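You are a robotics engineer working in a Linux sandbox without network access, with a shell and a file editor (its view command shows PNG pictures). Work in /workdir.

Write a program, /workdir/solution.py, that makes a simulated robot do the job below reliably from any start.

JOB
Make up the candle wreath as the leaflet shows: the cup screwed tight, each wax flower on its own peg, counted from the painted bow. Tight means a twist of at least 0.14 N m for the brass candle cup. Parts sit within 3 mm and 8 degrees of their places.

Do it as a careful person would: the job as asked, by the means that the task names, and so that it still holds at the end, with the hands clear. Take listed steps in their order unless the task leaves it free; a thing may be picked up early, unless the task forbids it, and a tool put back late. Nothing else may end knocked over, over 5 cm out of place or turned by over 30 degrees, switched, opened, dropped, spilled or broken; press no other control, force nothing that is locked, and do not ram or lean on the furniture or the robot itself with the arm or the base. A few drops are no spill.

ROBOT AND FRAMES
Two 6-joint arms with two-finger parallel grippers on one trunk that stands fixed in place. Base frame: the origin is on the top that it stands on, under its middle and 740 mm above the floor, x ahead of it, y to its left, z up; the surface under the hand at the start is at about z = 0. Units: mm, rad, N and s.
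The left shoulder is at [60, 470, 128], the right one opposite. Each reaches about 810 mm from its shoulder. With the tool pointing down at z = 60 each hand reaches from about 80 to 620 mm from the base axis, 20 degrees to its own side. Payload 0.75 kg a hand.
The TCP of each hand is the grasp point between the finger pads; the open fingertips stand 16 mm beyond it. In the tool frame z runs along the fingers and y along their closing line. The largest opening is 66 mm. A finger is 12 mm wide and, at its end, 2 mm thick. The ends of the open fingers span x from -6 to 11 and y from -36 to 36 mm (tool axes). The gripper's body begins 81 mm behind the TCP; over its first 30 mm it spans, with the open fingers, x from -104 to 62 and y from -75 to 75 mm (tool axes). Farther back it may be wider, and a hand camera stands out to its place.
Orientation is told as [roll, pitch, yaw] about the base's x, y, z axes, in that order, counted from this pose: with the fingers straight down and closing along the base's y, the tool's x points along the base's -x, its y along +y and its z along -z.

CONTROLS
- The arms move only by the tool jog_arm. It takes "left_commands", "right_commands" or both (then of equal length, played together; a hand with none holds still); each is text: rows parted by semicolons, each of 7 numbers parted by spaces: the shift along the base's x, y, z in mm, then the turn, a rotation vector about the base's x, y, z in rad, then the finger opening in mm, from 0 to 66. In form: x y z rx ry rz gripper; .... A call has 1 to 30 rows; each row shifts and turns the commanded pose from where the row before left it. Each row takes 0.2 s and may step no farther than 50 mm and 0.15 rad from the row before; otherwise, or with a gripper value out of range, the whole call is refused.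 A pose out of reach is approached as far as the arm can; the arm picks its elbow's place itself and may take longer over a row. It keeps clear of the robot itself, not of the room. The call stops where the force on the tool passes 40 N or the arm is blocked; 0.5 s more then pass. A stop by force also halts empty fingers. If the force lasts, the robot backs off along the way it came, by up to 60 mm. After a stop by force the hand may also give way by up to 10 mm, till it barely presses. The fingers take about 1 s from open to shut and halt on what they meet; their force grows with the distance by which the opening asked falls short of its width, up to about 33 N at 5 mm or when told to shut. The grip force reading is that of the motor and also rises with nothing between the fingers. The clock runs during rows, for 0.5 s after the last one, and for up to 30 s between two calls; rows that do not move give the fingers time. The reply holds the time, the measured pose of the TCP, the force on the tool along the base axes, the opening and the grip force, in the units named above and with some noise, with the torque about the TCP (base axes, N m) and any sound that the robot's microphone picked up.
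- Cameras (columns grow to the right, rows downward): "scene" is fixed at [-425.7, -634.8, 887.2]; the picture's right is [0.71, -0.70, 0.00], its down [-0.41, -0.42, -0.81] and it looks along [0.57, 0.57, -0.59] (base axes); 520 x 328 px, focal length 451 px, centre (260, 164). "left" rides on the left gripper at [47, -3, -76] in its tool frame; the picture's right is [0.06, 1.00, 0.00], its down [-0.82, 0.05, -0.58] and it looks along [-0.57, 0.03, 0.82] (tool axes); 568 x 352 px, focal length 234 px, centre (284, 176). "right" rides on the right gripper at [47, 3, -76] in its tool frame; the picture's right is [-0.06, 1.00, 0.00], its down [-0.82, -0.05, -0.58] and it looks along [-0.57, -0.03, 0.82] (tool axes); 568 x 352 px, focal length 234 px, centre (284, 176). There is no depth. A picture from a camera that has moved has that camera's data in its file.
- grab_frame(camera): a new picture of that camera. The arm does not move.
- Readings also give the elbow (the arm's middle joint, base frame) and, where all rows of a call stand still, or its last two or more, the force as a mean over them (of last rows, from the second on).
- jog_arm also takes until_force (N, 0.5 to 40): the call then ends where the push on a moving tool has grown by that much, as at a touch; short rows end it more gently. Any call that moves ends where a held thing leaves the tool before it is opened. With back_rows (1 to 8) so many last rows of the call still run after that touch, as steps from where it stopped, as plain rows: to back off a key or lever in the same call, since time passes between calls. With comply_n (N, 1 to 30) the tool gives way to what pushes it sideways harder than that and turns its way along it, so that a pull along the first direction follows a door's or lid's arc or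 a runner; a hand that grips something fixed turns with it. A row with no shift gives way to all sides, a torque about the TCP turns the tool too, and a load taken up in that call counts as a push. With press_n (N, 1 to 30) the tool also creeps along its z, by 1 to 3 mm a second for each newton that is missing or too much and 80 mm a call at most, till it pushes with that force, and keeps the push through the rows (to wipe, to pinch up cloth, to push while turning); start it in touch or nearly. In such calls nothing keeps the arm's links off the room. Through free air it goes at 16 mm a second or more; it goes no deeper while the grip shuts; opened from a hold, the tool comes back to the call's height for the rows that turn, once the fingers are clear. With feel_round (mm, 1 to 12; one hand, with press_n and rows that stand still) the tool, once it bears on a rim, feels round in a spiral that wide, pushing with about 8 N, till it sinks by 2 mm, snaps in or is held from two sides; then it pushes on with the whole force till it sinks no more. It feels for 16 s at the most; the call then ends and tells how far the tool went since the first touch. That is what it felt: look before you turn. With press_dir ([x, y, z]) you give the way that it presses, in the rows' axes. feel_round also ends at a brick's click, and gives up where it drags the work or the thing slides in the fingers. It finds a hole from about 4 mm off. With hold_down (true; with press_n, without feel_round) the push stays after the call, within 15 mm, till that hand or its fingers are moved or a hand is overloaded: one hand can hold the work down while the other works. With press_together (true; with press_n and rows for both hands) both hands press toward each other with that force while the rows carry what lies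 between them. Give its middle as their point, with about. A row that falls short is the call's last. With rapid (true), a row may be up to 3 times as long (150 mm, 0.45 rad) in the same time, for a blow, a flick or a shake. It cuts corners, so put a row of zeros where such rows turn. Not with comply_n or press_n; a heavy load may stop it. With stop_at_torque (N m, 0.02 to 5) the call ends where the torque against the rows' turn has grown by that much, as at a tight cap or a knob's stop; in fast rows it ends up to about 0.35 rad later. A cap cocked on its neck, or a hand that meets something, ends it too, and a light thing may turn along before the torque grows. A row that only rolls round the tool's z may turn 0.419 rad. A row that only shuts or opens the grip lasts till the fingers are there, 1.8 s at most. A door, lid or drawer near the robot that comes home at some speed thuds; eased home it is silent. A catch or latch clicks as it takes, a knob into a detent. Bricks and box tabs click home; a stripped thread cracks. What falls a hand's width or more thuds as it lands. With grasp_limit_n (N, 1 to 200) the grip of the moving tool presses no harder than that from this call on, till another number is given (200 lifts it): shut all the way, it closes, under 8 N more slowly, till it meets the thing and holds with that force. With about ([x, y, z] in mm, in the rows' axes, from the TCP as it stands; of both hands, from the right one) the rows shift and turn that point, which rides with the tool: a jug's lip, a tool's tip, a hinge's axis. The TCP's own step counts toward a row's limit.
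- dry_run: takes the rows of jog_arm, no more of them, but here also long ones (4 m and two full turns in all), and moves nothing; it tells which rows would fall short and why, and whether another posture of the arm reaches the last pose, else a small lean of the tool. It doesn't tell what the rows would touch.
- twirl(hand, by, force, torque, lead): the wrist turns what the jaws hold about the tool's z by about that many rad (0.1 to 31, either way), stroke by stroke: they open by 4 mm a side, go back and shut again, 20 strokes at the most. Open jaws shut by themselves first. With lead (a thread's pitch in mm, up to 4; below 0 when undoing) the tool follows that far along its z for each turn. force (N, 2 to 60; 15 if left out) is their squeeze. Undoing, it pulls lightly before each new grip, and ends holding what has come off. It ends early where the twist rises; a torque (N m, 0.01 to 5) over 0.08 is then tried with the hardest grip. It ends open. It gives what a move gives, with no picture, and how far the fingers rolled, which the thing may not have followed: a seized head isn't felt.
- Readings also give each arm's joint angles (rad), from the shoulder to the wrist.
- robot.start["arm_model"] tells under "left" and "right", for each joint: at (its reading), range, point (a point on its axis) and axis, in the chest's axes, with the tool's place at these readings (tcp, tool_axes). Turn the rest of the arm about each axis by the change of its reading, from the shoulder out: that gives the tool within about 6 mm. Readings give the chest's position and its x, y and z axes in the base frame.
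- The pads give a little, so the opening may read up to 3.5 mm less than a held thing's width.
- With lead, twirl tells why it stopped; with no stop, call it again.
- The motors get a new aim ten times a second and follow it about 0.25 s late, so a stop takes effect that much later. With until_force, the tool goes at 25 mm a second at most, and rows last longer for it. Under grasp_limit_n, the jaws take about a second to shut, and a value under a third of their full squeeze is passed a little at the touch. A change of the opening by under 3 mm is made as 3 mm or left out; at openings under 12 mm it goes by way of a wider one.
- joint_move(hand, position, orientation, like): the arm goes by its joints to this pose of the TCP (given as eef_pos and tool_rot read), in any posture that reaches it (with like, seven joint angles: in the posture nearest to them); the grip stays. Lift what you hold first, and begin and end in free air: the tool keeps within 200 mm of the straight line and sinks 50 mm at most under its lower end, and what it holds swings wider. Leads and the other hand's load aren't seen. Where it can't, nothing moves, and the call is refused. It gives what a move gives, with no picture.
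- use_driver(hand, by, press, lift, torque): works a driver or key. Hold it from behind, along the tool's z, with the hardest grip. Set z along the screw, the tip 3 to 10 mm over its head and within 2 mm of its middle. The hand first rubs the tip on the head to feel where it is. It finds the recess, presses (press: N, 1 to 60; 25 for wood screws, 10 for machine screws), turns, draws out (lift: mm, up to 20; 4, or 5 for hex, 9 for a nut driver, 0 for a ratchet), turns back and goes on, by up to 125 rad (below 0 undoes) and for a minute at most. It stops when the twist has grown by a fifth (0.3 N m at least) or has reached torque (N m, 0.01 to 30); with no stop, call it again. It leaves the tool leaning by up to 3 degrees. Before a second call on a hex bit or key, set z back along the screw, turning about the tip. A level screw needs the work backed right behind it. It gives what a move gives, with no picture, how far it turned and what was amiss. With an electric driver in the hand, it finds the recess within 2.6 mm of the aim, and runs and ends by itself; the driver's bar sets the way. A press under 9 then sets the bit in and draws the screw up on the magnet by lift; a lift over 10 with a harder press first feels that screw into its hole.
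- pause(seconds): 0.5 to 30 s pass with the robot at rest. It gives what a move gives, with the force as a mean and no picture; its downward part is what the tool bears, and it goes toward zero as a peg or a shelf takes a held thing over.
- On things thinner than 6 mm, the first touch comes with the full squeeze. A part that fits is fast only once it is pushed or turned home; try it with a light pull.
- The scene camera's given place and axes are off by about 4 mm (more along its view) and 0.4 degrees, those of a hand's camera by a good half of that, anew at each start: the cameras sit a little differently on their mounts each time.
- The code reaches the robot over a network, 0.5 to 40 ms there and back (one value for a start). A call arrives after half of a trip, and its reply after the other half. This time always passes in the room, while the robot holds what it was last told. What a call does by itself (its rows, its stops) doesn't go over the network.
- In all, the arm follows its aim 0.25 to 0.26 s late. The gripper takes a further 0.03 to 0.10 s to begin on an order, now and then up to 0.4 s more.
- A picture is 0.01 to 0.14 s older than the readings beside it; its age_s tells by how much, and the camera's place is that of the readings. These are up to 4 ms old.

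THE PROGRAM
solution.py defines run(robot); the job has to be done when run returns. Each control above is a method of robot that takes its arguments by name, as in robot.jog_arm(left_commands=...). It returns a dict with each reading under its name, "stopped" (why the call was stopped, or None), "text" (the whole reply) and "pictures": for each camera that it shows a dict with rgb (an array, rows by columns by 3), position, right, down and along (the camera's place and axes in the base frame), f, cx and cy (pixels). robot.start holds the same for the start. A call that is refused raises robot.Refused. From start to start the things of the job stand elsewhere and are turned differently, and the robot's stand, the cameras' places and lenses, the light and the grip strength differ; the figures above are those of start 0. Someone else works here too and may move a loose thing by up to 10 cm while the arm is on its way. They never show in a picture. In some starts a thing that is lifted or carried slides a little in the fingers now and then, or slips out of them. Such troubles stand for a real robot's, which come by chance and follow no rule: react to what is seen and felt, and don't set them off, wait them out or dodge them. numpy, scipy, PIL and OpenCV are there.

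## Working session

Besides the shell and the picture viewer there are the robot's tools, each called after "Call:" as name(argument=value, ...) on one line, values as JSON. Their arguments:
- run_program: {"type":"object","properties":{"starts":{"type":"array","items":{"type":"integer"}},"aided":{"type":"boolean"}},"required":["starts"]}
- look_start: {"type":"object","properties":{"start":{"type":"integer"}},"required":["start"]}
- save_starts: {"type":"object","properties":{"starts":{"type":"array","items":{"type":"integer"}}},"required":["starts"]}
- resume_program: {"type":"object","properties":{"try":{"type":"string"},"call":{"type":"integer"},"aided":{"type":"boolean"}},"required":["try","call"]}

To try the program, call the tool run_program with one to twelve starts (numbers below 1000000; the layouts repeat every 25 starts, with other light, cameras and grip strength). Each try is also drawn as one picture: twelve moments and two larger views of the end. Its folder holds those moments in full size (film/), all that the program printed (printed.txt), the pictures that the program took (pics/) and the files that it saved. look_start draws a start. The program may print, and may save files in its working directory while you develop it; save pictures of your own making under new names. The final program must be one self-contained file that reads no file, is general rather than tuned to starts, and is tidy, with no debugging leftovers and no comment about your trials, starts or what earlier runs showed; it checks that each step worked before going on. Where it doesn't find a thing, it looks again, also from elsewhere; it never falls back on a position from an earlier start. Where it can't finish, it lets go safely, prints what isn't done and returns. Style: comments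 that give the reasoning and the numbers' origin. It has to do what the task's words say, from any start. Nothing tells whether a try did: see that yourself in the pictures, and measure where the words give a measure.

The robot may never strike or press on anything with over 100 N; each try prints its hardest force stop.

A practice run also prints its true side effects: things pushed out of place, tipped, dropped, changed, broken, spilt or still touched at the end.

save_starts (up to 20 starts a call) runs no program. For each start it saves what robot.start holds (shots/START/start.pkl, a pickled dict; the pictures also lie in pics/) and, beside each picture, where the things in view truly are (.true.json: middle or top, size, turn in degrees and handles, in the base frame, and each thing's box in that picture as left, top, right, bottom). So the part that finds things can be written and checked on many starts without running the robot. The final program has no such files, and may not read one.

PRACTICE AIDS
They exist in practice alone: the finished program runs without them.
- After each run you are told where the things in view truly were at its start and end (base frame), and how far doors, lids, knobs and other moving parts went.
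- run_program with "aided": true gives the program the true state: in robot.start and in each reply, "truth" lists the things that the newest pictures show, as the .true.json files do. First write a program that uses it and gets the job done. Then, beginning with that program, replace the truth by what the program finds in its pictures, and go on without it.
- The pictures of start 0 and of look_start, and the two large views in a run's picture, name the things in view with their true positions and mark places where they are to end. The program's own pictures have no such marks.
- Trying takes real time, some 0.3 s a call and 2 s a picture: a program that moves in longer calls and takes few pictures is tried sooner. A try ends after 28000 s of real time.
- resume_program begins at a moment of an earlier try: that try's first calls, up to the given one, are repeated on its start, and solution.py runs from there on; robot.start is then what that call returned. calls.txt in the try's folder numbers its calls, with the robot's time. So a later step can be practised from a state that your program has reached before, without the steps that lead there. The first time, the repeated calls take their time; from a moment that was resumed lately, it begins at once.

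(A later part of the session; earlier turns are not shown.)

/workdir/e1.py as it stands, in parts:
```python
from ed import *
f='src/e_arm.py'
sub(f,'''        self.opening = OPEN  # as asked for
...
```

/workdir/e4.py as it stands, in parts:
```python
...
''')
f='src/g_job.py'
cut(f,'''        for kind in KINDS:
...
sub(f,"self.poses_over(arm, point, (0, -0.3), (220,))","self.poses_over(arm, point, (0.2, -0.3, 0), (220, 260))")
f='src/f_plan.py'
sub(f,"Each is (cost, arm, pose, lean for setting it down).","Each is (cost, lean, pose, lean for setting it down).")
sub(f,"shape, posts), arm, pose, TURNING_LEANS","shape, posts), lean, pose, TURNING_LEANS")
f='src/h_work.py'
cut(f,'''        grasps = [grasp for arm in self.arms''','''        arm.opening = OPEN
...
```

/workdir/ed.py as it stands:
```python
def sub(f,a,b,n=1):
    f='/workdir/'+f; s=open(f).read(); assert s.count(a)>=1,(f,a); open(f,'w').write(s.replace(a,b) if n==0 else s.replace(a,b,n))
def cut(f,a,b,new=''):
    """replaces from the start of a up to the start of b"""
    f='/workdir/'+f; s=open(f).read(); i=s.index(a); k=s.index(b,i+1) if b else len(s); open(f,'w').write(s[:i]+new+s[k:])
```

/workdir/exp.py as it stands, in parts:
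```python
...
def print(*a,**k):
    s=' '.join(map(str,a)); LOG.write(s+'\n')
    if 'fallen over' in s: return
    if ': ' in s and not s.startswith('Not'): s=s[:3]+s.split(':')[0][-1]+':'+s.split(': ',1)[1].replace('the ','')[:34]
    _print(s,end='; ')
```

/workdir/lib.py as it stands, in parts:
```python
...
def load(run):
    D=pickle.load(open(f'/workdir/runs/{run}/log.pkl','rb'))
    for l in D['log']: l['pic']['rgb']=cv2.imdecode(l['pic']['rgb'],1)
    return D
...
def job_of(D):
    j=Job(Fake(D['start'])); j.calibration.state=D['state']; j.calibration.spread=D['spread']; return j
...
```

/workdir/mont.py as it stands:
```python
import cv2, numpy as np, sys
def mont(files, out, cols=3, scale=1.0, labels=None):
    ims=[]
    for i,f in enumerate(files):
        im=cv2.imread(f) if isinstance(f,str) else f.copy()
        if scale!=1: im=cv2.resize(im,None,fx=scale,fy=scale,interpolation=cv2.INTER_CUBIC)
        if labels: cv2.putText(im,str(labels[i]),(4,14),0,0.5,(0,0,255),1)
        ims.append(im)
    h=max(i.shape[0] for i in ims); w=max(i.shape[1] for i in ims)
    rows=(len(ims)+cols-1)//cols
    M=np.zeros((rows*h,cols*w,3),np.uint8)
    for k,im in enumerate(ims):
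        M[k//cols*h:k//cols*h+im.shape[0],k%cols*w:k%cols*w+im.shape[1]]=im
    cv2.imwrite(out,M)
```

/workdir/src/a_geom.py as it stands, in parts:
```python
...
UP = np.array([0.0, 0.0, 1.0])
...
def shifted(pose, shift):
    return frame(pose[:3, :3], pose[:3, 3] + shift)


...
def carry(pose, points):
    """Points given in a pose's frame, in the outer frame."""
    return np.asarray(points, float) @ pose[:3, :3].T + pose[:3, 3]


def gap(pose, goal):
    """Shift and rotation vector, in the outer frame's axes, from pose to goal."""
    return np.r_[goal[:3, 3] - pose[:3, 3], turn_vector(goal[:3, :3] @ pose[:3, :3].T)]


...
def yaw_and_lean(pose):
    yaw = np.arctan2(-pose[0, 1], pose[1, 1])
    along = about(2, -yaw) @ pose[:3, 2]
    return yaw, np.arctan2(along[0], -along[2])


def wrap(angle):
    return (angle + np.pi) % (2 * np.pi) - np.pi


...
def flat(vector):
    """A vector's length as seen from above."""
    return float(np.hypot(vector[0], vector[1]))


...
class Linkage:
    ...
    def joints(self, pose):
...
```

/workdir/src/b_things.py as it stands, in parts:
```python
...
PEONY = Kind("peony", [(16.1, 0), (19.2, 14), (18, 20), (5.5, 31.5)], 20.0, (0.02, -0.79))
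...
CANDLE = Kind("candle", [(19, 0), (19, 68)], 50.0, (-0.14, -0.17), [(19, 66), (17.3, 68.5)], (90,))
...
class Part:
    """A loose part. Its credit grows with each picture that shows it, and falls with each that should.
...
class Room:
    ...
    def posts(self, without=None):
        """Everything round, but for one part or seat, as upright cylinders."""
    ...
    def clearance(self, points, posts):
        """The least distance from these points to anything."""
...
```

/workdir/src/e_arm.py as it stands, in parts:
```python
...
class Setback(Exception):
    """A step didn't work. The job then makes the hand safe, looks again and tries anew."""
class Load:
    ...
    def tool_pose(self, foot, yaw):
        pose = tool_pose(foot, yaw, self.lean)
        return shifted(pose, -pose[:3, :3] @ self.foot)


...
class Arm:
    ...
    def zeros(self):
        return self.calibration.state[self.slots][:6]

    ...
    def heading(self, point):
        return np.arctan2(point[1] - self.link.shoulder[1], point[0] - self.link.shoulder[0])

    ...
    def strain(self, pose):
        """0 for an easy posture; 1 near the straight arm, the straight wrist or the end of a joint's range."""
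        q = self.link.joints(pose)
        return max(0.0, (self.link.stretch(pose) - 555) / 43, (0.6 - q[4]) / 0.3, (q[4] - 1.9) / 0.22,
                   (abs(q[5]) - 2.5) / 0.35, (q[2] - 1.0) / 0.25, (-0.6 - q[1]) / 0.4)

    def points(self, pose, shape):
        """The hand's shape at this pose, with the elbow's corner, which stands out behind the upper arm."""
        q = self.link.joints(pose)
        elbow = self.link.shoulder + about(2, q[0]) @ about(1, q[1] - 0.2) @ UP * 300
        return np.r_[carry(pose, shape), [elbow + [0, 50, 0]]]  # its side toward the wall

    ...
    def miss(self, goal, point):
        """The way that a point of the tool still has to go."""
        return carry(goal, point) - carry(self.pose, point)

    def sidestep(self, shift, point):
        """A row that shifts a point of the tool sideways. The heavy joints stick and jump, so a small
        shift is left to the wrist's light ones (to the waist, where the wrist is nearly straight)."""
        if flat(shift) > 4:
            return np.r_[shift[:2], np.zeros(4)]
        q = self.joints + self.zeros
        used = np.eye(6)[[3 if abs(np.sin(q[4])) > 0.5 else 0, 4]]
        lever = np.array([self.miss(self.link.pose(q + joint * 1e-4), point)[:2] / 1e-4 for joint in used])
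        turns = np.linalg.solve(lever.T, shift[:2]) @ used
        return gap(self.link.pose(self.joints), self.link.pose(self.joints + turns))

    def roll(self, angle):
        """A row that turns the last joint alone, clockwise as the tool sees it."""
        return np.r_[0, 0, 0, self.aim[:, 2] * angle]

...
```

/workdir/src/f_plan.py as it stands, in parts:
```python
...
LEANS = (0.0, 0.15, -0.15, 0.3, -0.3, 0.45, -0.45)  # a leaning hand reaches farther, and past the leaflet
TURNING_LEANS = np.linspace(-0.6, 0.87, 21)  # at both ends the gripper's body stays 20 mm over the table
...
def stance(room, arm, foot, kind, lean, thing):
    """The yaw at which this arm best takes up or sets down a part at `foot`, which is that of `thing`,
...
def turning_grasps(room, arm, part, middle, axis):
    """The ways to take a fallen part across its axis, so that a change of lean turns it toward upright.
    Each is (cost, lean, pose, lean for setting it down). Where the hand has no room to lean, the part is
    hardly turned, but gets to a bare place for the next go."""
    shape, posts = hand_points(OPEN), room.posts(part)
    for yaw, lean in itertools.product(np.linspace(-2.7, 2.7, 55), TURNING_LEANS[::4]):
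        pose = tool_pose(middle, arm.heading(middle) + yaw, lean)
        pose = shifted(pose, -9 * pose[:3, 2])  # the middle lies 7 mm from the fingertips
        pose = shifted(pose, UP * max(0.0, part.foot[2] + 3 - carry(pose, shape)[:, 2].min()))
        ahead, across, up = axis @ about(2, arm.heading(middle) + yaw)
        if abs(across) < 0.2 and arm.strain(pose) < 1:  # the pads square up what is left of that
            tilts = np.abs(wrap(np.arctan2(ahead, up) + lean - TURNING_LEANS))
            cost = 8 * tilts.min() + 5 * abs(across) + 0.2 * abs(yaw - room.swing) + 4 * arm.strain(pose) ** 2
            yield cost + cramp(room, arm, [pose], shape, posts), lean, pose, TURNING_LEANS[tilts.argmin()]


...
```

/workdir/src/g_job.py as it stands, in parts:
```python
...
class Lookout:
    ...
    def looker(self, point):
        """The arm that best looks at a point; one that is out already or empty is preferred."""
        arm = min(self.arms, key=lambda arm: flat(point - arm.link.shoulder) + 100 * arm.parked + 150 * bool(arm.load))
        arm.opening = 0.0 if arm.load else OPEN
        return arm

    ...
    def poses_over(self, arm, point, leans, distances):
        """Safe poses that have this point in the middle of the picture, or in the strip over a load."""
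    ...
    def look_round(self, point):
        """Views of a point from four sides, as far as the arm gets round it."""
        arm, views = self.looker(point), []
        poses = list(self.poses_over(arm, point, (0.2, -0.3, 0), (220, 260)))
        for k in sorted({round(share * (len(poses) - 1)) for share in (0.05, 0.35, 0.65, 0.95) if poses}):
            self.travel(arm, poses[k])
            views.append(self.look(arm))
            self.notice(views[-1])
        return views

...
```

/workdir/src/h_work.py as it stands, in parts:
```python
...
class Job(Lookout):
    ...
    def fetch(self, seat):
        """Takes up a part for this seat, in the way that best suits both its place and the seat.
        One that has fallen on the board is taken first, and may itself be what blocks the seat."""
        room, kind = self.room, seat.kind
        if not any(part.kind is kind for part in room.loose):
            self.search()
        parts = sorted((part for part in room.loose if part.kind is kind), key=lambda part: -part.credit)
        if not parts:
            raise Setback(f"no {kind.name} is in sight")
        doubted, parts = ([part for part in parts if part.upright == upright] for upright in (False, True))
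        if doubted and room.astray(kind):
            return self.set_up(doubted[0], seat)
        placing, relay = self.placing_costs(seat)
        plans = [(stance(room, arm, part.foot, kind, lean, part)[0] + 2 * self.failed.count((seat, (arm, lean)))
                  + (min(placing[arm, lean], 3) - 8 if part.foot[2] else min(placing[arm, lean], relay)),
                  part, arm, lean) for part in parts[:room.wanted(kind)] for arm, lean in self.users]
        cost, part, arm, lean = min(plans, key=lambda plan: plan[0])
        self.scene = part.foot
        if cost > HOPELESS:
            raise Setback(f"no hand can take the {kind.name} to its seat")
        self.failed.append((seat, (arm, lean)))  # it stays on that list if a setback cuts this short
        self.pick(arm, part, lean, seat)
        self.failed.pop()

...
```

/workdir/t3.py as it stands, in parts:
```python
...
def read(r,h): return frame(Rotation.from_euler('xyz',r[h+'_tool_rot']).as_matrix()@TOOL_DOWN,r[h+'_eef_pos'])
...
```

```bash
cd /workdir && cat exp_base.py exp.py mk.sh ed.py; ls; ls runs 2>/dev/null | tail -5
```

```text
import pickle, traceback, sys
np.set_printoptions(precision=2,suppress=True,linewidth=190,threshold=100000)
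class Spy:
    def __init__(s,robot): s.r=robot; s.start=robot.start; s.Refused=robot.Refused; s.truth=robot.start.get('truth'); s.n=0; s.t=0; s.known={}; s.pic=None
    def __getattr__(s,name):
        def call(**kw):
            r=getattr(s.r,name)(**kw); s.n+=1; s.t=r.get('t',s.t)
            if name=='grab_frame': s.truth=r.get('truth'); s.pic=r['pictures'][kw['camera']]
            else:
                odd=[l for l in r['text'].split('\n') if not l.startswith(('t:','left_','right_','chest','left joints','right joints','every row'))]
                if odd or r['stopped']: LOG.write(f"   # {s.n} {name} {r.get('t')} {r['stopped']} {odd}\n")
            return r
        return call
def true_leaflet(T):
    t=[t for t in T if 'leaflet' in t['name']]
    if not t: return None
    t=t[0]; P=level_pose(*t['centre'][:2],np.radians(t['yaw']+90)); return shifted(P,-96*P[:3,0])
def true_board(T):
    t=[t for t in T if 'board' in t['name']]
    return np.r_[t[0]['centre'][:2],np.radians(t[0]['yaw']-90)] if t else None
def true_kind(t):
    for k in KINDS[::-1]:
        if t['name'].endswith(k.name): return k
def fmt(w):
    return f'{w:.2f}' if isinstance(w,(float,np.floating)) else str(w)
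class Exp(Job):
    def __init__(s,robot):
        Job.__init__(s,Spy(robot)); s.log=[]; s.tag=''
    def note(s,*w):
        LOG.write(f'{s.robot.n:4d} {s.robot.t:6.1f} v{len(s.log)-1} '+' '.join(map(fmt,w))+'\n'); LOG.flush()
        if s.log: s.log[-1]['tag']+=' '+str(w[0])
        if w[0] in ('stroke','regrip','tighten') and AIDED:
            a=[a for a in s.arms if not a.parked][0]
            if w[0]!='regrip': s.robot.grab_frame(camera=a.hand)
            s.tell('cup','board')
        if w[0] in ('hover','slide','held','firm') and AIDED and any(a.load for a in s.arms):
            a=[a for a in s.arms if a.load][0]
            if w[0] in('hover','firm'): s.robot.grab_frame(camera=a.hand)
            s.judge(a)
    def judge(s,a):
        k=a.load.kind; p=carry(a.pose,a.load.foot); t=s.true(k.name,p); b=true_board(s.robot.truth)
        if t is None or b is None: return
        c=np.array(t['centre']); d=min([c-carry(level_pose(*b,20),q.place) for q in SEATS if q.kind is k],key=flat)
        LOG.write(f"          truth: off seat {d[:2]} foot z {t['foot_top_z'][0]} (est {p[2]:.1f}) tilt {t['tilt']} board {b*[1,1,57.3]} F {a.reply[a.hand+'_force']}\n")
    def record(s,hand,**kw):
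        p=dict(s.robot.pic); p['rgb']=cv2.imencode('.png',np.asarray(p['rgb']))[1]
        s.log.append(dict(tag=s.tag,hand=hand,pic=p,truth=s.robot.truth,state=s.calibration.state.copy(),t=s.robot.t,n=s.robot.n,board=s.room.board,leaflet=s.room.leaflet,
            fitted=[SEATS.index(q) for q in s.room.fitted],loose=[(q.kind.name,q.foot,q.credit) for q in s.room.loose],**kw))
    def look(s,arm):
        v=Job.look(s,arm); L=arm.load
        s.record(arm.hand,joints=arm.joints.copy(),width=arm.width,pose=v.pose.copy(),tool=arm.pose,reading=arm.reading.copy(),angles=arm.reply[arm.hand+'_joint angles'],load=L and dict(kind=L.kind.name,foot=L.foot,lean=L.lean,outline=L.outline)); return v
    def glance(s):
        try: return Job.glance(s)
        finally: s.record('scene')
    def true(s,n,near=None):
        T=[t for t in s.robot.truth or [] if t['name'].endswith(n)]
        if near is not None: T.sort(key=lambda t:flat(np.array(t['centre'][:2])-near[:2]))
        return T[0] if T else None
    def show(s,a,*msg):
        s.note(*msg,'p',a.pose[:3,3],'q6',a.joints[5],'F',a.reply[a.hand+'_force'],'M',a.reply[a.hand+'_wrist_torque'],'w',a.width,a.reply[a.hand+'_grasp_force'])
    def tell(s,*names,near=None):
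        T=[(n,s.true(n,near)) for n in names]
        LOG.write('          truth '+' '.join(f"{n} {t['centre']} yaw {t['yaw']} tilt {t['tilt']} z {t['foot_top_z'][0]}" for n,t in T if t)+'\n')
def run(robot):
    global LOG,AIDED
    LOG=open('log.txt','w'); AIDED='truth' in robot.start
    x=Exp(robot)
    try: experiment(x)
    except Exception: traceback.print_exc(file=sys.stdout)
    LOG.close()
    pickle.dump(dict(start=robot.start,log=x.log,extra=getattr(x,'extra',None),state=x.calibration.state,spread=x.calibration.spread),open('log.pkl','wb'))
TRACE=False
_jog=Arm.jog
def traced(a,rows,**o):
    q0=a.joints.copy(); pt=a.load.foot if a.load else np.zeros(3); p0=carry(a.pose,pt)
    try: _jog(a,rows,**o)
    finally: LOG.write(f"      j{len(rows):2d} {o.get('press_n','-')} asked {np.round(np.sum(rows,0)[:3],1)} got {np.round(carry(a.pose,pt)-p0,1)} z {carry(a.pose,pt)[2]:.1f} dq {np.round((a.joints-q0)*1e3).astype(int)} F {np.round(a.reply[a.hand+'_force']).astype(int)} w {a.width}\n")
Arm.jog=traced
def verdict(x):
    a=x.looker(x.room.board[:3,3]); x.review(); T=x.robot.truth; b=true_board(T); out=[]
    for seat in SEATS:
        f=carry(level_pose(*b,20),seat.place); t=x.true(seat.kind.name,f)
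        if t is None: out.append((99,99,99,seat.name)); continue
        z={CUP_SEAT:20,RING_SEAT:46,CANDLE_SEAT:34.5}.get(seat,20)
        out.append((flat(np.array(t['centre'])-f),abs(t['foot_top_z'][0]-z),t['tilt'],seat.name))
    m=np.max([o[:3] for o in out],0); s=f"VERDICT off {m[0]:.1f} z {m[1]:.1f} tilt {m[2]:.0f} "+str([o[3] for o in out if o[0]>2.5 or o[1]>1.5 or o[2]>4][:3])
    print(s); LOG.write(s+'\n')
def experiment(x):
    rng=np.random.default_rng(int(abs(x.robot.start['left_eef_pos'][0])*10)+SEED); x.extra=[]; room=x.room
    todo=[CUP_SEAT,RING_SEAT,CANDLE_SEAT]+[PEG_SEATS[k] for k in rng.permutation(9)[:4]]
    deliver,set_up=x.deliver,x.set_up
    def dropping(a):
        seat=a.load.seat
        if seat not in todo or not a.load.tries: return deliver(a)
        todo.remove(seat); p=a.pose[:3,3]; b=room.board[:3,3]
        goal=p+(b-p)*rng.uniform(0.1,0.7); pose=frame(a.pose[:3,:3],np.r_[goal[:2],room.cruise+a.load.kind.grip+15])
        x.travel(a,pose); axis=a.pose[:3,1]*(1 if rng.random()<0.5 else -1)
        if a.link.joints(a.pose)[4]>1.3 and abs(a.polar(a.pose)[3])<1: axis=-a.pose[:3,1]
        a.jog([np.r_[0,0,0,axis*0.13]]*6); a.opening=66; a.jog([STILL]); a.take(x.robot.pause(seconds=1)); a.jog([np.r_[0,0,0,-axis*0.13]]*6); a.anchor()
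        raise Setback('DROP')
    def examining(part,seat):
        i=len(x.log); x.tag='exam'; foot=part.foot.copy()
        try: set_up(part,seat)
        finally:
            x.tag=''; t=x.true(part.kind.name,part.foot)
            x.extra.append(dict(kind=part.kind.name,views=list(range(i,len(x.log))),foot=part.foot.copy(),axis=None,truth=t))
            a=[a for a in x.arms if a.load]
            print('[',t and int(t['tilt']),'B'*int(part.foot[2]>0),'up' if part.upright else 'turn %.1f>%.1f'%(yaw_and_lean(a[0].pose)[1],a[0].load.lean) if a else '?',']')
    x.deliver,x.set_up=dropping,examining
    try: x.work()
    finally: x.finish()
    verdict(x)
SEED=0
_print=print
def print(*a,**k):
    s=' '.join(map(str,a)); LOG.write(s+'\n')
    if 'fallen over' in s: return
    if ': ' in s and not s.startswith('Not'): s=s[:3]+s.split(':')[0][-1]+':'+s.split(': ',1)[1].replace('the ','')[:34]
    _print(s,end='; ')
cat src/*.py exp_base.py exp.py > solution.py
def sub(f,a,b,n=1):
    f='/workdir/'+f; s=open(f).read(); assert s.count(a)>=1,(f,a); open(f,'w').write(s.replace(a,b) if n==0 else s.replace(a,b,n))
def cut(f,a,b,new=''):
    """replaces from the start of a up to the start of b"""
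    f='/workdir/'+f; s=open(f).read(); i=s.index(a); k=s.index(b,i+1) if b else len(s); open(f,'w').write(s[:i]+new+s[k:])
ba.py
ba0.pkl
ba2.py
base.py
brief.sh
brief2.sh
col.py
dense.py
e1.py
e2.py
e3.py
e4.py
e50.py
ed.py
exp.py
exp_base.py
exp_drop.py
exp_full.py
exp_survey.py
fit.py
fr.py
leafchk.py
lib.py
lib0.py
mk.sh
mont.py
obs.pkl
old
pics
runs
setstat.py
shots
solution.py
src
start0
t1.py
t10.py
t11.py
t12.py
t13.py
t14.py
t15.py
t16.py
t17.py
t18.py
t19.py
t2.py
t20.py
t21.py
t22.py
t23.py
t24.py
t25.py
t26.py
t27.py
t28.py
t3.py
t30.py
t31.py
t32.py
t33.py
t34.py
t35.py
t36.py
t37.py
t38.py
t39.py
t4.py
t40.py
t41.py
t42.py
t43.py
t44.py
t45.py
t46.py
t47.py
t48.py
t49.py
t5.py
t50.py
t50b.py
t51.py
t52.py
t6.py
t7.py
t8.py
t9.py
t_att.py
t_ex.py
t_ex2.py
t_ex3.py
t_m.py
t_stuck.py
t_tip.py
t_v.py
truths.py
v
043_start516
044_start501
044_start508
044_start513
044_start522
```

```bash
cd /workdir && cat src/*.py > solution.py && grep -n "#" runs/044_start508/log.txt | cut -c1-420 | head -30
```

```text
160:   # 209 jog_arm 388.4 stopped in row 16 (left hand): the torque grew by the amount asked; the commanded pose is now the measured one ['stopped in row 16 (left hand): the torque grew by the amount asked; the commanded pose is now the measured one']
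289:   # 355 jog_arm 559.4 None ['heard: thud']
546:   # 674 jog_arm 996.2 None ["right hand out of reach, approached as far as the arm can: row 6 (row 6: the arm would meet the robot's body; short by 16.0 mm and 0.052 rad)"]
549:   # 676 jog_arm 998.9 None ["right hand out of reach, approached as far as the arm can: row 1 (row 1: the arm would meet the robot's body; short by 17.0 mm and 0.0 rad)"]
551:   # 677 jog_arm 999.5 stopped in row 1 (right hand): the arm was blocked (hand on something outside); the commanded pose is now the measured one ["right hand out of reach, approached as far as the arm can: row 1 (row 1: the arm would meet the robot's body; short by 24.0 mm and 0.0 rad)", 'stops so far: 1', 'stopped in row 1 (right hand): the arm was blocked (hand on something outside); the commanded pose is now 
555:   # 678 jog_arm 1006.1 None ['stops so far: 1']
557:   # 679 joint_move 1006.8 None ['stops so far: 1']
558:   # 680 jog_arm 1009.5 None ['stops so far: 1']
560:   # 682 jog_arm 1014.9 None ['stops so far: 1']
562:   # 684 jog_arm 1021.4 None ['stops so far: 1']
564:   # 686 jog_arm 1026.7 None ['stops so far: 1']
566:   # 687 joint_move 1027.4 None ['stops so far: 1']
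567:   # 688 jog_arm 1034.0 None ['stops so far: 1']
568:   # 689 jog_arm 1035.3 None ['stops so far: 1']
570:   # 691 jog_arm 1039.4 None ['stops so far: 1']
572:   # 693 jog_arm 1043.2 None ['stops so far: 1']
574:   # 695 jog_arm 1047.2 None ['stops so far: 1']
577:   # 697 jog_arm 1054.3 None ['stops so far: 1']
578:   # 698 jog_arm 1056.1 None ['stops so far: 1']
580:   # 699 joint_move 1056.8 None ['stops so far: 1']
581:   # 700 jog_arm 1061.5 None ['stops so far: 1']
583:   # 701 jog_arm 1062.5 None ['stops so far: 1']
585:   # 702 jog_arm 1063.8 None ['stops so far: 1']
587:   # 703 jog_arm 1065.1 None ['stops so far: 1']
589:   # 704 jog_arm 1066.4 None ['stops so far: 1']
591:   # 705 jog_arm 1067.8 None ['stops so far: 1']
593:   # 706 jog_arm 1068.9 None ['stops so far: 1']
595:   # 707 jog_arm 1069.6 None ['stops so far: 1']
597:   # 708 jog_arm 1071.0 None ['stops so far: 1']
600:   # 709 jog_arm 1077.0 None ['stops so far: 1']
```

```bash
cd /workdir && sed -n 530,556p runs/044_start508/log.txt | cut -c1-330; grep -n "# .*out of reach\|# .*stopped in" runs/044_start508/log.txt | cut -c1-260
```

```text
      j 6 - asked [0. 0. 0.] got [  7.5 -12.4   6.1] z 110.6 dq [   17  -303   732  -477 -1166   470] F [ 4 -7 -3] w 35.0
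      j 1 - asked [0. 0. 0.] got [-0.1 -0.8  1. ] z 111.6 dq [ -1  -1   1 -36  -5  19] F [ 4 -8 -2] w 65.8
      j 6 - asked [0. 0. 0.] got [-7.2 15.2  2.4] z 114.1 dq [ -16  300 -761  521 1213 -494] F [-5 10 -2] w 65.8
succulent on peg 8: DROP
      j 6 - asked [-26.5 154.4  82.7] got [-27.  149.4  78.4] z 207.0 dq [ 114 -230  120    3  549  -92] F [ 5 -9  2] w 65.8
      j 5 - asked [-29.2 -84.1  99.2] got [-29.4 -80.2 102.5] z 309.6 dq [-164  146 -607   10  221   21] F [-5 11 -8] w 65.8
      j14 - asked [-0.7  1.5  5.8] got [ 1.8 -3.2 -2.5] z 307.1 dq [-131  -63  139  312 -129 1581] F [  4 -14   8] w 65.8
      j23 - asked [ 68.8 370.6 -49. ] got [ 63.6 370.3 -39.6] z 267.5 dq [ 1175  -731   965  -310  -265 -1689] F [ 7 -1  4] w 65.8
      j27 - asked [-358.6  265.2 -141.5] got [-355.7  262.6 -139.6] z 126.2 dq [1925  249  255 -179 -576  955] F [-1  0  3] w 66.1
      j18 - asked [136.9  38.7   2.8] got [135.4  34.7  -3.3] z 122.9 dq [ -637    33   -23   364   -31 -2089] F [-1 -6 -2] w 66.1
      j 8 - asked [31.3 56.2  1.6] got [30.9 57.7  1.7] z 124.6 dq [ -77  265 -333   28  200 -712] F [-1 -8 -2] w 66.1
      j 7 - asked [14.5 75.1 -0.5] got [17.2 75.1 -2.3] z 122.2 dq [  20  337 -504  -54  277 -580] F [ -2 -12  -2] w 66.1
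peony on peg 3: the peony has fallen over
      j29 - asked [-117.2  -64.7  -57. ] got [-113.5  -59.3  -48.9] z 73.3 dq [  549  -460  1143 -1766 -1090  4350] F [-1  1  4] w 66.1
      j 2 - asked [0.  0.6 7.2] got [-1.2 -0.7 -0.2] z 73.1 dq [  5   0   8 -33   5  38] F [-1  6 -1] w 66.1
      j 4 3 asked [ 0.8  0.3 -2.8] got [ 0.3  1.3 -3. ] z 70.1 dq [-17   5   5 -54 -31  58] F [-2  2  3] w 66.1
   # 674 jog_arm 996.2 None ["right hand out of reach, approached as far as the arm can: row 6 (row 6: the arm would meet the robot's body; short by 16.0 mm and 0.052 rad)"]
      j 4 3 asked [ 216.9 -768.6   16.7] got [  57.4 -214.2   -1.6] z 68.4 dq [ 481 -285  325  836  770  270] F [-2 10 -3] w 65.1
      j 4 3 asked [-45.3 170.7   0. ] got [-42.1 163.3 -12.5] z 55.9 dq [-277  477 -554 -120  -88 -198] F [ 1 -4  2] w 66.1
   # 676 jog_arm 998.9 None ["right hand out of reach, approached as far as the arm can: row 1 (row 1: the arm would meet the robot's body; short by 17.0 mm and 0.0 rad)"]
      j 4 3 asked [-11.7  40.1   0. ] got [-3.9 13.4  0.1] z 56.1 dq [-10  47 -75  21  33 -39] F [  5 -30  16] w 62.3
   # 677 jog_arm 999.5 stopped in row 1 (right hand): the arm was blocked (hand on something outside); the commanded pose is now the measured one ["right hand out of reach, approached as far as the arm can: row 1 (row 1: the arm would meet the robot's body; short by 24.0 mm and 0.0 rad)", 'stops so far: 1', 'stopped in row 1 (ri
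      j 4 3 asked [-8.5 29.4  0. ] got [ 0.3 -1.1  0.6] z 56.7 dq [ 1  3 -6  9 13 -3] F [-1 -5  6] w 64.4
[ 89  ? ]
peony on peg 3: stopped in row 1 (right hand): the arm was blocked (hand on something outside); the commanded pose is now the measured one
   # 678 jog_arm 1006.1 None ['stops so far: 1']
      j30 - asked [ 278.6 -335.7  203.5] got [ 275.2 -329.5  205.7] z 262.4 dq [-1972  -659  -240   975   521 -2050] F [6 1 4] w 66.1
160:   # 209 jog_arm 388.4 stopped in row 16 (left hand): the torque grew by the amount asked; the commanded pose is now the measured one ['stopped in row 16 (left hand): the torque grew by the amount asked; the commanded pose is now the measured one']
546:   # 674 jog_arm 996.2 None ["right hand out of reach, approached as far as the arm can: row 6 (row 6: the arm would meet the robot's body; short by 16.0 mm and 0.052 rad)"]
549:   # 676 jog_arm 998.9 None ["right hand out of reach, approached as far as the arm can: row 1 (row 1: the arm would meet the robot's body; short by 17.0 mm and 0.0 rad)"]
551:   # 677 jog_arm 999.5 stopped in row 1 (right hand): the arm was blocked (hand on something outside); the commanded pose is now the measured one ["right hand out of reach, approached as far as the arm can: row 1 (row 1: the arm would meet the robot's body
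671:   # 749 jog_arm 1138.4 None ["right hand out of reach, approached as far as the arm can: row 1 (row 1: the arm would meet the robot's body; short by 14.0 mm and 0.017 rad)", 'stops so far: 1']
672:   # 750 jog_arm 1140.0 stopped in row 6 (right hand): the force on the tool passed its limit at 45 N (the readings are from after the stop); the commanded pose is now the measured one ['stops so far: 2, the hardest at 45 N', 'stopped in row 6 (right hand)
675:   # 751 jog_arm 1140.8 None ["right hand out of reach, approached as far as the arm can: row 1 (row 1: the arm would meet the robot's body; short by 19.0 mm and 0.017 rad)", 'stops so far: 2, the hardest at 45 N']
677:   # 753 jog_arm 1148.7 None ["right hand out of reach, approached as far as the arm can: row 4 (row 4: the arm would meet the robot's body; short by 6.0 mm and 0.0 rad)", 'stops so far: 2, the hardest at 45 N']
```

```bash
cd /workdir && sed -n 668,680p runs/044_start508/calls.txt | cut -c1-700; cat lib.py | head -60
```

```text
668 983.3 s grab_frame
669 985.3 s jog_arm
670 985.3 s grab_frame
671 992.2 s jog_arm
672 993.2 s jog_arm
673 994.5 s jog_arm
674 996.2 s jog_arm
675 998.1 s jog_arm
676 998.9 s jog_arm
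677 999.5 s jog_arm
678 1006.1 s jog_arm
679 1006.8 s joint_move
680 1009.5 s jog_arm
import glob,pickle,time,sys
exec(''.join(open(f).read() for f in sorted(glob.glob('/workdir/src/*.py'))))
from mont import mont
np.set_printoptions(precision=2,suppress=True,linewidth=190)
def true_leaflet(T):
    t=[t for t in T if 'leaflet' in t['name']]
    if not t: return None
    t=t[0]; P=level_pose(*t['centre'][:2],np.radians(t['yaw']+90)); return shifted(P,-96*P[:3,0])
def true_board(T):
    t=[t for t in T if 'board' in t['name']]
    return np.r_[t[0]['centre'][:2],np.radians(t[0]['yaw']-90)] if t else None
def load(run):
    D=pickle.load(open(f'/workdir/runs/{run}/log.pkl','rb'))
    for l in D['log']: l['pic']['rgb']=cv2.imdecode(l['pic']['rgb'],1)
    return D
def true_kind(t):
    for k in KINDS[::-1]:
        if t['name'].endswith(k.name): return k
class Fake:
    def __init__(s,start): s.start=start
def job_of(D):
    j=Job(Fake(D['start'])); j.calibration.state=D['state']; j.calibration.spread=D['spread']; return j
def view_of(j,l,final=True):
    if l['hand']=='scene': return View(l['pic'],camera_pose(l['pic']))
    a=j.arms[HANDS.index(l['hand'])]; a.width=l['width']; a.joints=l['joints']
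    j.calibration.state=l['state']; v=a.view(l['pic'])
    if not final: v.pose=l['pose']
    if l.get('load') and final: v.hide(carry(v.tool,l['load']['outline']),7)
    return v
import io,contextlib,os
def recal(D):
    """job with calibration against the true board"""
    j=job_of(D); old=D['state'].copy(); O=[]
    for l in D['log']:
        if l['tag'] in('calibrate','survey'):
            v=view_of(j,l); O.append((l,v,*find_pegs(v,level_pose(*old[24:],20),8)))
    c=j.calibration; c.__init__(); tb=true_board(D['log'][0]['truth']); c.state=old.copy(); c.state[24:]=tb; c.spread[24:,24:]=np.diag([.3,.3,.005])**2
    with contextlib.redirect_stdout(io.StringIO()):
        for l,v,n,px in O: c.learn(j.arms[HANDS.index(l['hand'])],v,n,px)
    j.room.board=level_pose(*tb,20)
    for l in D['log']:
        if true_leaflet(l['truth']) is not None: j.room.leaflet=true_leaflet(l['truth'])
    return j
def runs(pat): return [os.path.basename(r) for r in sorted(glob.glob('/workdir/runs/'+pat))]
def bgr(l): return cv2.cvtColor(l['pic']['rgb'],cv2.COLOR_RGB2BGR)
def pics(run,idx,out='v/a.png',cols=3,crop=None,scale=1):
    D=load(run); L=D['log']
    I=[bgr(L[i]) if crop is None else bgr(L[i])[crop[0]:crop[1],crop[2]:crop[3]] for i in idx]
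    mont(I,out,cols,scale,labels=[f"{i} {L[i]['tag']}" for i in idx])
```

```bash
cd /workdir && sed -n 655,682p runs/044_start508/log.txt | grep -v "stops so far: 1'\]$" | cut -c1-300; python3 - <<'E'
from lib import *
D=load('044_start508')
for l in D['log']:
    if 725<l['n']<756: print(l['n'],l['hand'],l['tag'],l['tool'][:3,3],yaw_and_lean(l['tool']),[(a,b) for a,b,c in l['loose'] if a=='peony'])
for e in D['extra']: print(e['kind'],e['foot'],e['truth'] and (e['truth']['centre'],e['truth']['tilt']))
E
```

```text
      j 4 3 asked [0.  0.1 0.3] got [-0.5  0.3 -6.6] z 51.8 dq [ -1  22   2 -49   6  54] F [0 1 4] w 66.1
      j 4 3 asked [ 0.5 -0.1 -0.3] got [ 1.   0.4 -7.5] z 44.3 dq [ -3  26   5 -63  16  66] F [1 1 4] w 66.1
      j 4 3 asked [-0.4 -0.4 -0.7] got [-1.2 -0.6 -7.1] z 37.2 dq [  0  21   4 -46   6  50] F [0 1 3] w 66.1
      j 4 3 asked [0.5 0.1 0.1] got [ 0.6  0.  -6.6] z 30.6 dq [ -1  23   3 -42  15  46] F [0 2 4] w 66.1
      j 2 3 asked [0.1 0.1 0.1] got [ 0.1  0.4 -3.2] z 27.5 dq [ -1  12   0 -22   7  23] F [-1  1  4] w 66.1
      j 1 3 asked [ 0.  -0.3 -0.5] got [ 0.2 -0.4 -1.5] z 26.0 dq [  0   5   2 -11   4  12] F [0 2 3] w 66.1
      j 1 3 asked [-0.1  0.   0.1] got [-0.3 -0.2 -2. ] z 24.0 dq [  0   7   2 -17   4  18] F [-1  1  3] w 66.1
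      j 1 - asked [0. 0. 0.] got [ 0.9 -0.5  0.1] z 24.1 dq [  4   0   0  24   6 -17] F [-1  0  3] w 38.5
[ 99  turn 0.9>0.9 ]
   # 750 jog_arm 1140.0 stopped in row 6 (right hand): the force on the tool passed its limit at 45 N (the readings are from after the stop); the commanded pose is now the measured one ['stops so far: 2, the hardest at 45 N', 'stopped in row 6 (right hand): the force on the tool passed its limit at 
      j42 - asked [186.3  12.9  94. ] got [17.2 15.3 -5.9] z -5.8 dq [-168   40    7 -630  -14  368] F [-1  2 -6] w 36.4
peony on peg 9: stopped in row 6 (right hand): the force on the tool passed its limit at 45 N (the readings are from after the stop); the commanded pose is now the measured one
   # 751 jog_arm 1140.8 None ["right hand out of reach, approached as far as the arm can: row 1 (row 1: the arm would meet the robot's body; short by 19.0 mm and 0.017 rad)", 'stops so far: 2, the hardest at 45 N']
   # 752 jog_arm 1147.3 None ['stops so far: 2, the hardest at 45 N']
   # 753 jog_arm 1148.7 None ["right hand out of reach, approached as far as the arm can: row 4 (row 4: the arm would meet the robot's body; short by 6.0 mm and 0.0 rad)", 'stops so far: 2, the hardest at 45 N']
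      j69 - asked [ 269.  -383.3  243.8] got [ 120.9 -296.2   49.4] z 43.6 dq [-1035 -1132   405  3119   348 -2829] F [3 1 2] w 36.4
peony on peg 9: the right hand didn't get where it was sent
   # 754 jog_arm 1155.2 None ['stops so far: 2, the hardest at 45 N']
   # 755 jog_arm 1158.0 None ['stops so far: 2, the hardest at 45 N']
      j40 - asked [134.9 -93.5 193. ] got [132.6 -97.1 191.5] z 235.1 dq [ -531   536 -1005  -245   866   -44] F [6 0 3] w 36.4
729 right exam [ -59.18 -178.72  126.07] (np.float64(1.051057979254209), np.float64(0.18815008882880585)) [('peony', array([ 454.77, -139.66,    0.  ])), ('peony', array([  6.87, -68.73,   0.  ]))]
731 right exam [  73.68 -142.12  123.8 ] (np.float64(2.3545317639792502), np.float64(0.19059637320254524)) [('peony', array([ 454.77, -139.66,    0.  ])), ('peony', array([ 19.05, -57.07,   0.  ]))]
733 right exam [102.39 -85.15 125.39] (np.float64(3.0024236329528993), np.float64(0.20013221571600537)) [('peony', array([ 454.77, -139.66,    0.  ])), ('peony', array([ 12.  , -55.26,   0.  ]))]
735 right exam [121.    -9.96 123.25] (np.float64(-2.6299390538418), np.float64(0.20648372856351208)) [('peony', array([ 454.77, -139.66,    0.  ])), ('peony', array([ 10.23, -59.8 ,   0.  ]))]
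cup [349.85  54.49  20.  ] ([349.0, 50.0, 37.0], 18)
succulent [181.88 143.32   0.  ] ([182.0, 143.0, 15.0], 0)
peony [  6.87 -68.73   0.  ] ([18.0, -63.0, 20.0], 89)
succulent [356.07 -62.51   0.  ] ([359.0, -59.0, 17.0], 132)
peony [  9.81 -68.38   0.  ] ([19.0, -63.0, 19.0], 99)
succulent [80.32 30.23  0.  ] ([80.0, 30.0, 17.0], 132)
succulent [103.01  97.82   0.  ] ([99.0, 100.0, 18.0], 99)
succulent [245.93 -53.2    0.  ] ([245.0, -54.0, 15.0], 0)
peony [155.37 -31.32   0.  ] ([153.0, -29.0, 20.0], 99)
peony [155.79  -4.68   0.  ] ([155.0, -5.0, 16.0], 0)
peony [ 199.56 -277.97    0.  ] ([200.0, -277.0, 20.0], 99)
peony [153.12  -3.67   0.  ] ([153.0, -6.0, 16.0], 0)
drip ring [454.88 283.03   0.  ] ([457.0, 280.0, 6.0], 0)
candle [421.72  46.     0.  ] ([417.0, 72.0, 38.0], 52)
candle [240.87 108.08  20.  ] ([362.0, 282.0, 39.0], 0)
candle [377.67  49.72  20.  ] ([362.0, 282.0, 39.0], 0)
candle [359.32 283.13   0.  ] ([362.0, 282.0, 39.0], 0)
```

```bash
cd /workdir && python3 - <<'E'
from ed import *
cut('src/e_arm.py','    def sidestep(self','    def roll(self','''    def sidestep(self, shift, point):
        """A row that shifts a point of the tool sideways. The heavy joints stick and jump, so a small
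        shift is left to the wrist's light ones (to the waist, where the wrist is nearly straight)."""
        q = self.joints + self.zeros
        used = np.eye(6)[[3 if abs(np.sin(q[4])) > 0.5 else 0, 4]]
        lever = np.array([self.miss(self.link.pose(q + joint * 1e-4), point)[:2] / 1e-4 for joint in used])
        turns = shift[:2] @ np.linalg.pinv(lever) @ used
        if flat(shift) > 4 or np.abs(turns).max() > 0.06:  # 4 mm on a level lever take 0.05 rad at most
            return np.r_[shift[:2], np.zeros(4)]
        return gap(self.link.pose(self.joints), self.link.pose(self.joints + turns))

''')
sub('src/f_plan.py','''            tilts = np.abs(wrap(np.arctan2(ahead, up) + lean - TURNING_LEANS))
''','''            tilts = np.abs(wrap(np.arctan2(ahead, up) + lean - TURNING_LEANS))
            if part.kind is CANDLE:  # more than 0.3 rad from standing or lying, it would topple and roll away
                tilts[np.abs(np.sin(2 * tilts)) > 0.56] = np.pi
''')
sub('src/h_work.py','''        if not parts:
            raise Setback(f"no {kind.name} is in sight")
''','''        if not parts:
            room.refuted.clear()  # one of those may have been it after all
            raise Setback(f"no {kind.name} is in sight")
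''')
E
python3 - <<'E'
from lib import *
D=load('044_start501'); j=job_of(D); l=D['log'][-1]; j.room.board=l['board']; j.room.leaflet=l['leaflet']; print(j.room.left)
a=j.arms[0]
for pt in ([82,324,15],[110,300,15],[200,450,15],[70,40,15],[230,560,15],[620,0,15],[30,200,15]):
  pt=np.array(pt,float); posts=j.room.posts(); a=j.looker(pt)
  print(pt,a.hand,len(list(j.poses_over(a,pt,(0.2,-0.3,0),(220,260)))),len(list(j.poses_over(a,pt,(0.2,-0.3,0,0.45),(220,260,300)))),[round(min(stance(j.room,b,pt*[1,1,0],PEONY,ln,Part(PEONY,pt))[0] for ln in LEANS),1) for b in j.arms])
a=j.arms[0]; pt=np.array([82,324,15.])
for yaw in np.linspace(-2.6,2.6,9):
  for lean in (0.2,-0.3):
    pose=tool_pose([0,0,0],a.heading(pt)+yaw,lean); pose=shifted(pose,pt-carry(pose@a.mount,np.array([0,0,260.])))
    pose = shifted(pose, UP * max(0, j.room.cruise + 19 - carry(pose, a.shape)[:, 2].min()))
    print(round(yaw,1),lean,pose[:3,3],round(a.strain(pose),2),a.link.joints(pose),round(j.room.clearance(a.points(pose,a.shape),posts)))
E
```

```text
575.0
[ 82. 324.  15.] left 0 4 [np.float64(1.6), inf]
[110. 300.  15.] left 0 7 [np.float64(1.6), inf]
[200. 450.  15.] left 0 2 [np.float64(0.2), inf]
[70. 40. 15.] left 20 38 [np.float64(0.4), np.float64(0.2)]
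[230. 560.  15.] left 0 3 [np.float64(55.6), inf]
[620.   0.  15.] left 7 33 [inf, inf]
[ 30. 200.  15.] left 7 22 [np.float64(0.2), np.float64(4.6)]
-2.6 0.2 [168.15 231.   129.71] 1.21 [-1.11  0.07  0.3  -0.05  1.4   2.92] 20
-2.6 -0.3 [123.18 285.29 176.35] 0.29 [-1.39 -0.54  0.62  0.15  1.23  2.6 ] -144
-2.0 0.2 [206.86 302.1  129.71] 0.39 [-0.76 -0.08  0.44 -0.1   1.38  2.64] -2
-2.0 -0.3 [138.22 318.1  176.35] 0.0 [-1.42 -0.55  0.62  0.28  1.39  1.91] -147
-1.3 0.2 [194.65 382.14 129.71] 0.0 [-0.4  -0.33  0.64 -0.15  1.4   2.36] -4
-1.3 -0.3 [130.32 353.33 176.35] 0.0 [-1.45 -0.54  0.62  0.29  1.58  1.26] -146
-0.6 0.2 [136.5  438.46 129.71] 0.31 [ 0.03 -0.72  0.83 -0.17  1.57  2.11] -44
-0.6 -0.3 [102.72 376.59 176.35] 0.0 [-1.47 -0.52  0.61  0.17  1.73  0.61] -143
0.0 0.2 [ 56.12 448.1  129.71] 1.27 [ 2.08 -1.11  0.9   0.08  1.96 -2.76] -49
0.0 -0.3 [ 66.67 378.4  176.35] 0.0 [-1.47 -0.5   0.6  -0.01  1.77 -0.05] -138
0.6 0.2 [-13.71 407.13 129.71] 0.16 [-2.81 -0.67  0.81  0.18  1.52 -2.06] -33
0.6 -0.3 [ 36.87 358.03 176.35] 0.0 [-1.45 -0.49  0.59 -0.19  1.7  -0.68] -135
1.3 0.2 [-44.5  332.26 129.71] 0.0 [-2.4  -0.29  0.62  0.15  1.38 -2.31] -42
1.3 -0.3 [ 25.48 323.78 176.35] 0.0 [-1.41 -0.49  0.59 -0.29  1.55 -1.28] -133
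1.9 0.2 [-23.7  254.02 129.71] 0.27 [-2.03 -0.05  0.42  0.11  1.37 -2.59] -12
1.9 -0.3 [ 37.14 289.62 176.35] 0.0 [-1.39 -0.5   0.6  -0.29  1.37 -1.87] -134
2.6 0.2 [ 40.2  204.32 129.71] 1.08 [-1.69  0.08  0.29  0.06  1.4  -2.88] 19
2.6 -0.3 [ 67.09 269.48 176.35] 0.03 [-1.37 -0.51  0.6  -0.18  1.23 -2.51] -137
```

```bash
cd /workdir && python3 - <<'E'
from ed import *
sub('src/g_job.py','''        poses = list(self.poses_over(arm, point, (0.2, -0.3, 0), (220, 260)))
''','''        poses = list(self.poses_over(arm, point, (0.2, -0.3, 0), (220, 260)))
        if len(poses) < 4:  # close to its shoulder the arm has to look from farther out
            poses = list(self.poses_over(arm, point, (0.2, -0.3, 0, 0.45), (220, 260, 300)))
''')
E
cat src/*.py > solution.py; awk 'length>120{print FILENAME": "FNR": "length}' solution.py; python3 -c "import ast;ast.parse(open('solution.py').read())"; python3 -m pyflakes solution.py 2>&1 | head; python3 - <<'E'
import numpy as np
rng=np.random.default_rng(0); L=rng.normal(size=(2,2)); s=rng.normal(size=2)
print(np.linalg.solve(L.T,s), s@np.linalg.pinv(L))
E
mkdir -p old/src_045 && cp src/*.py old/src_045/
```

```text
python3.13: No module named pyflakes
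[-2.9426258  -0.25872349] [-2.9426258  -0.25872349]
```

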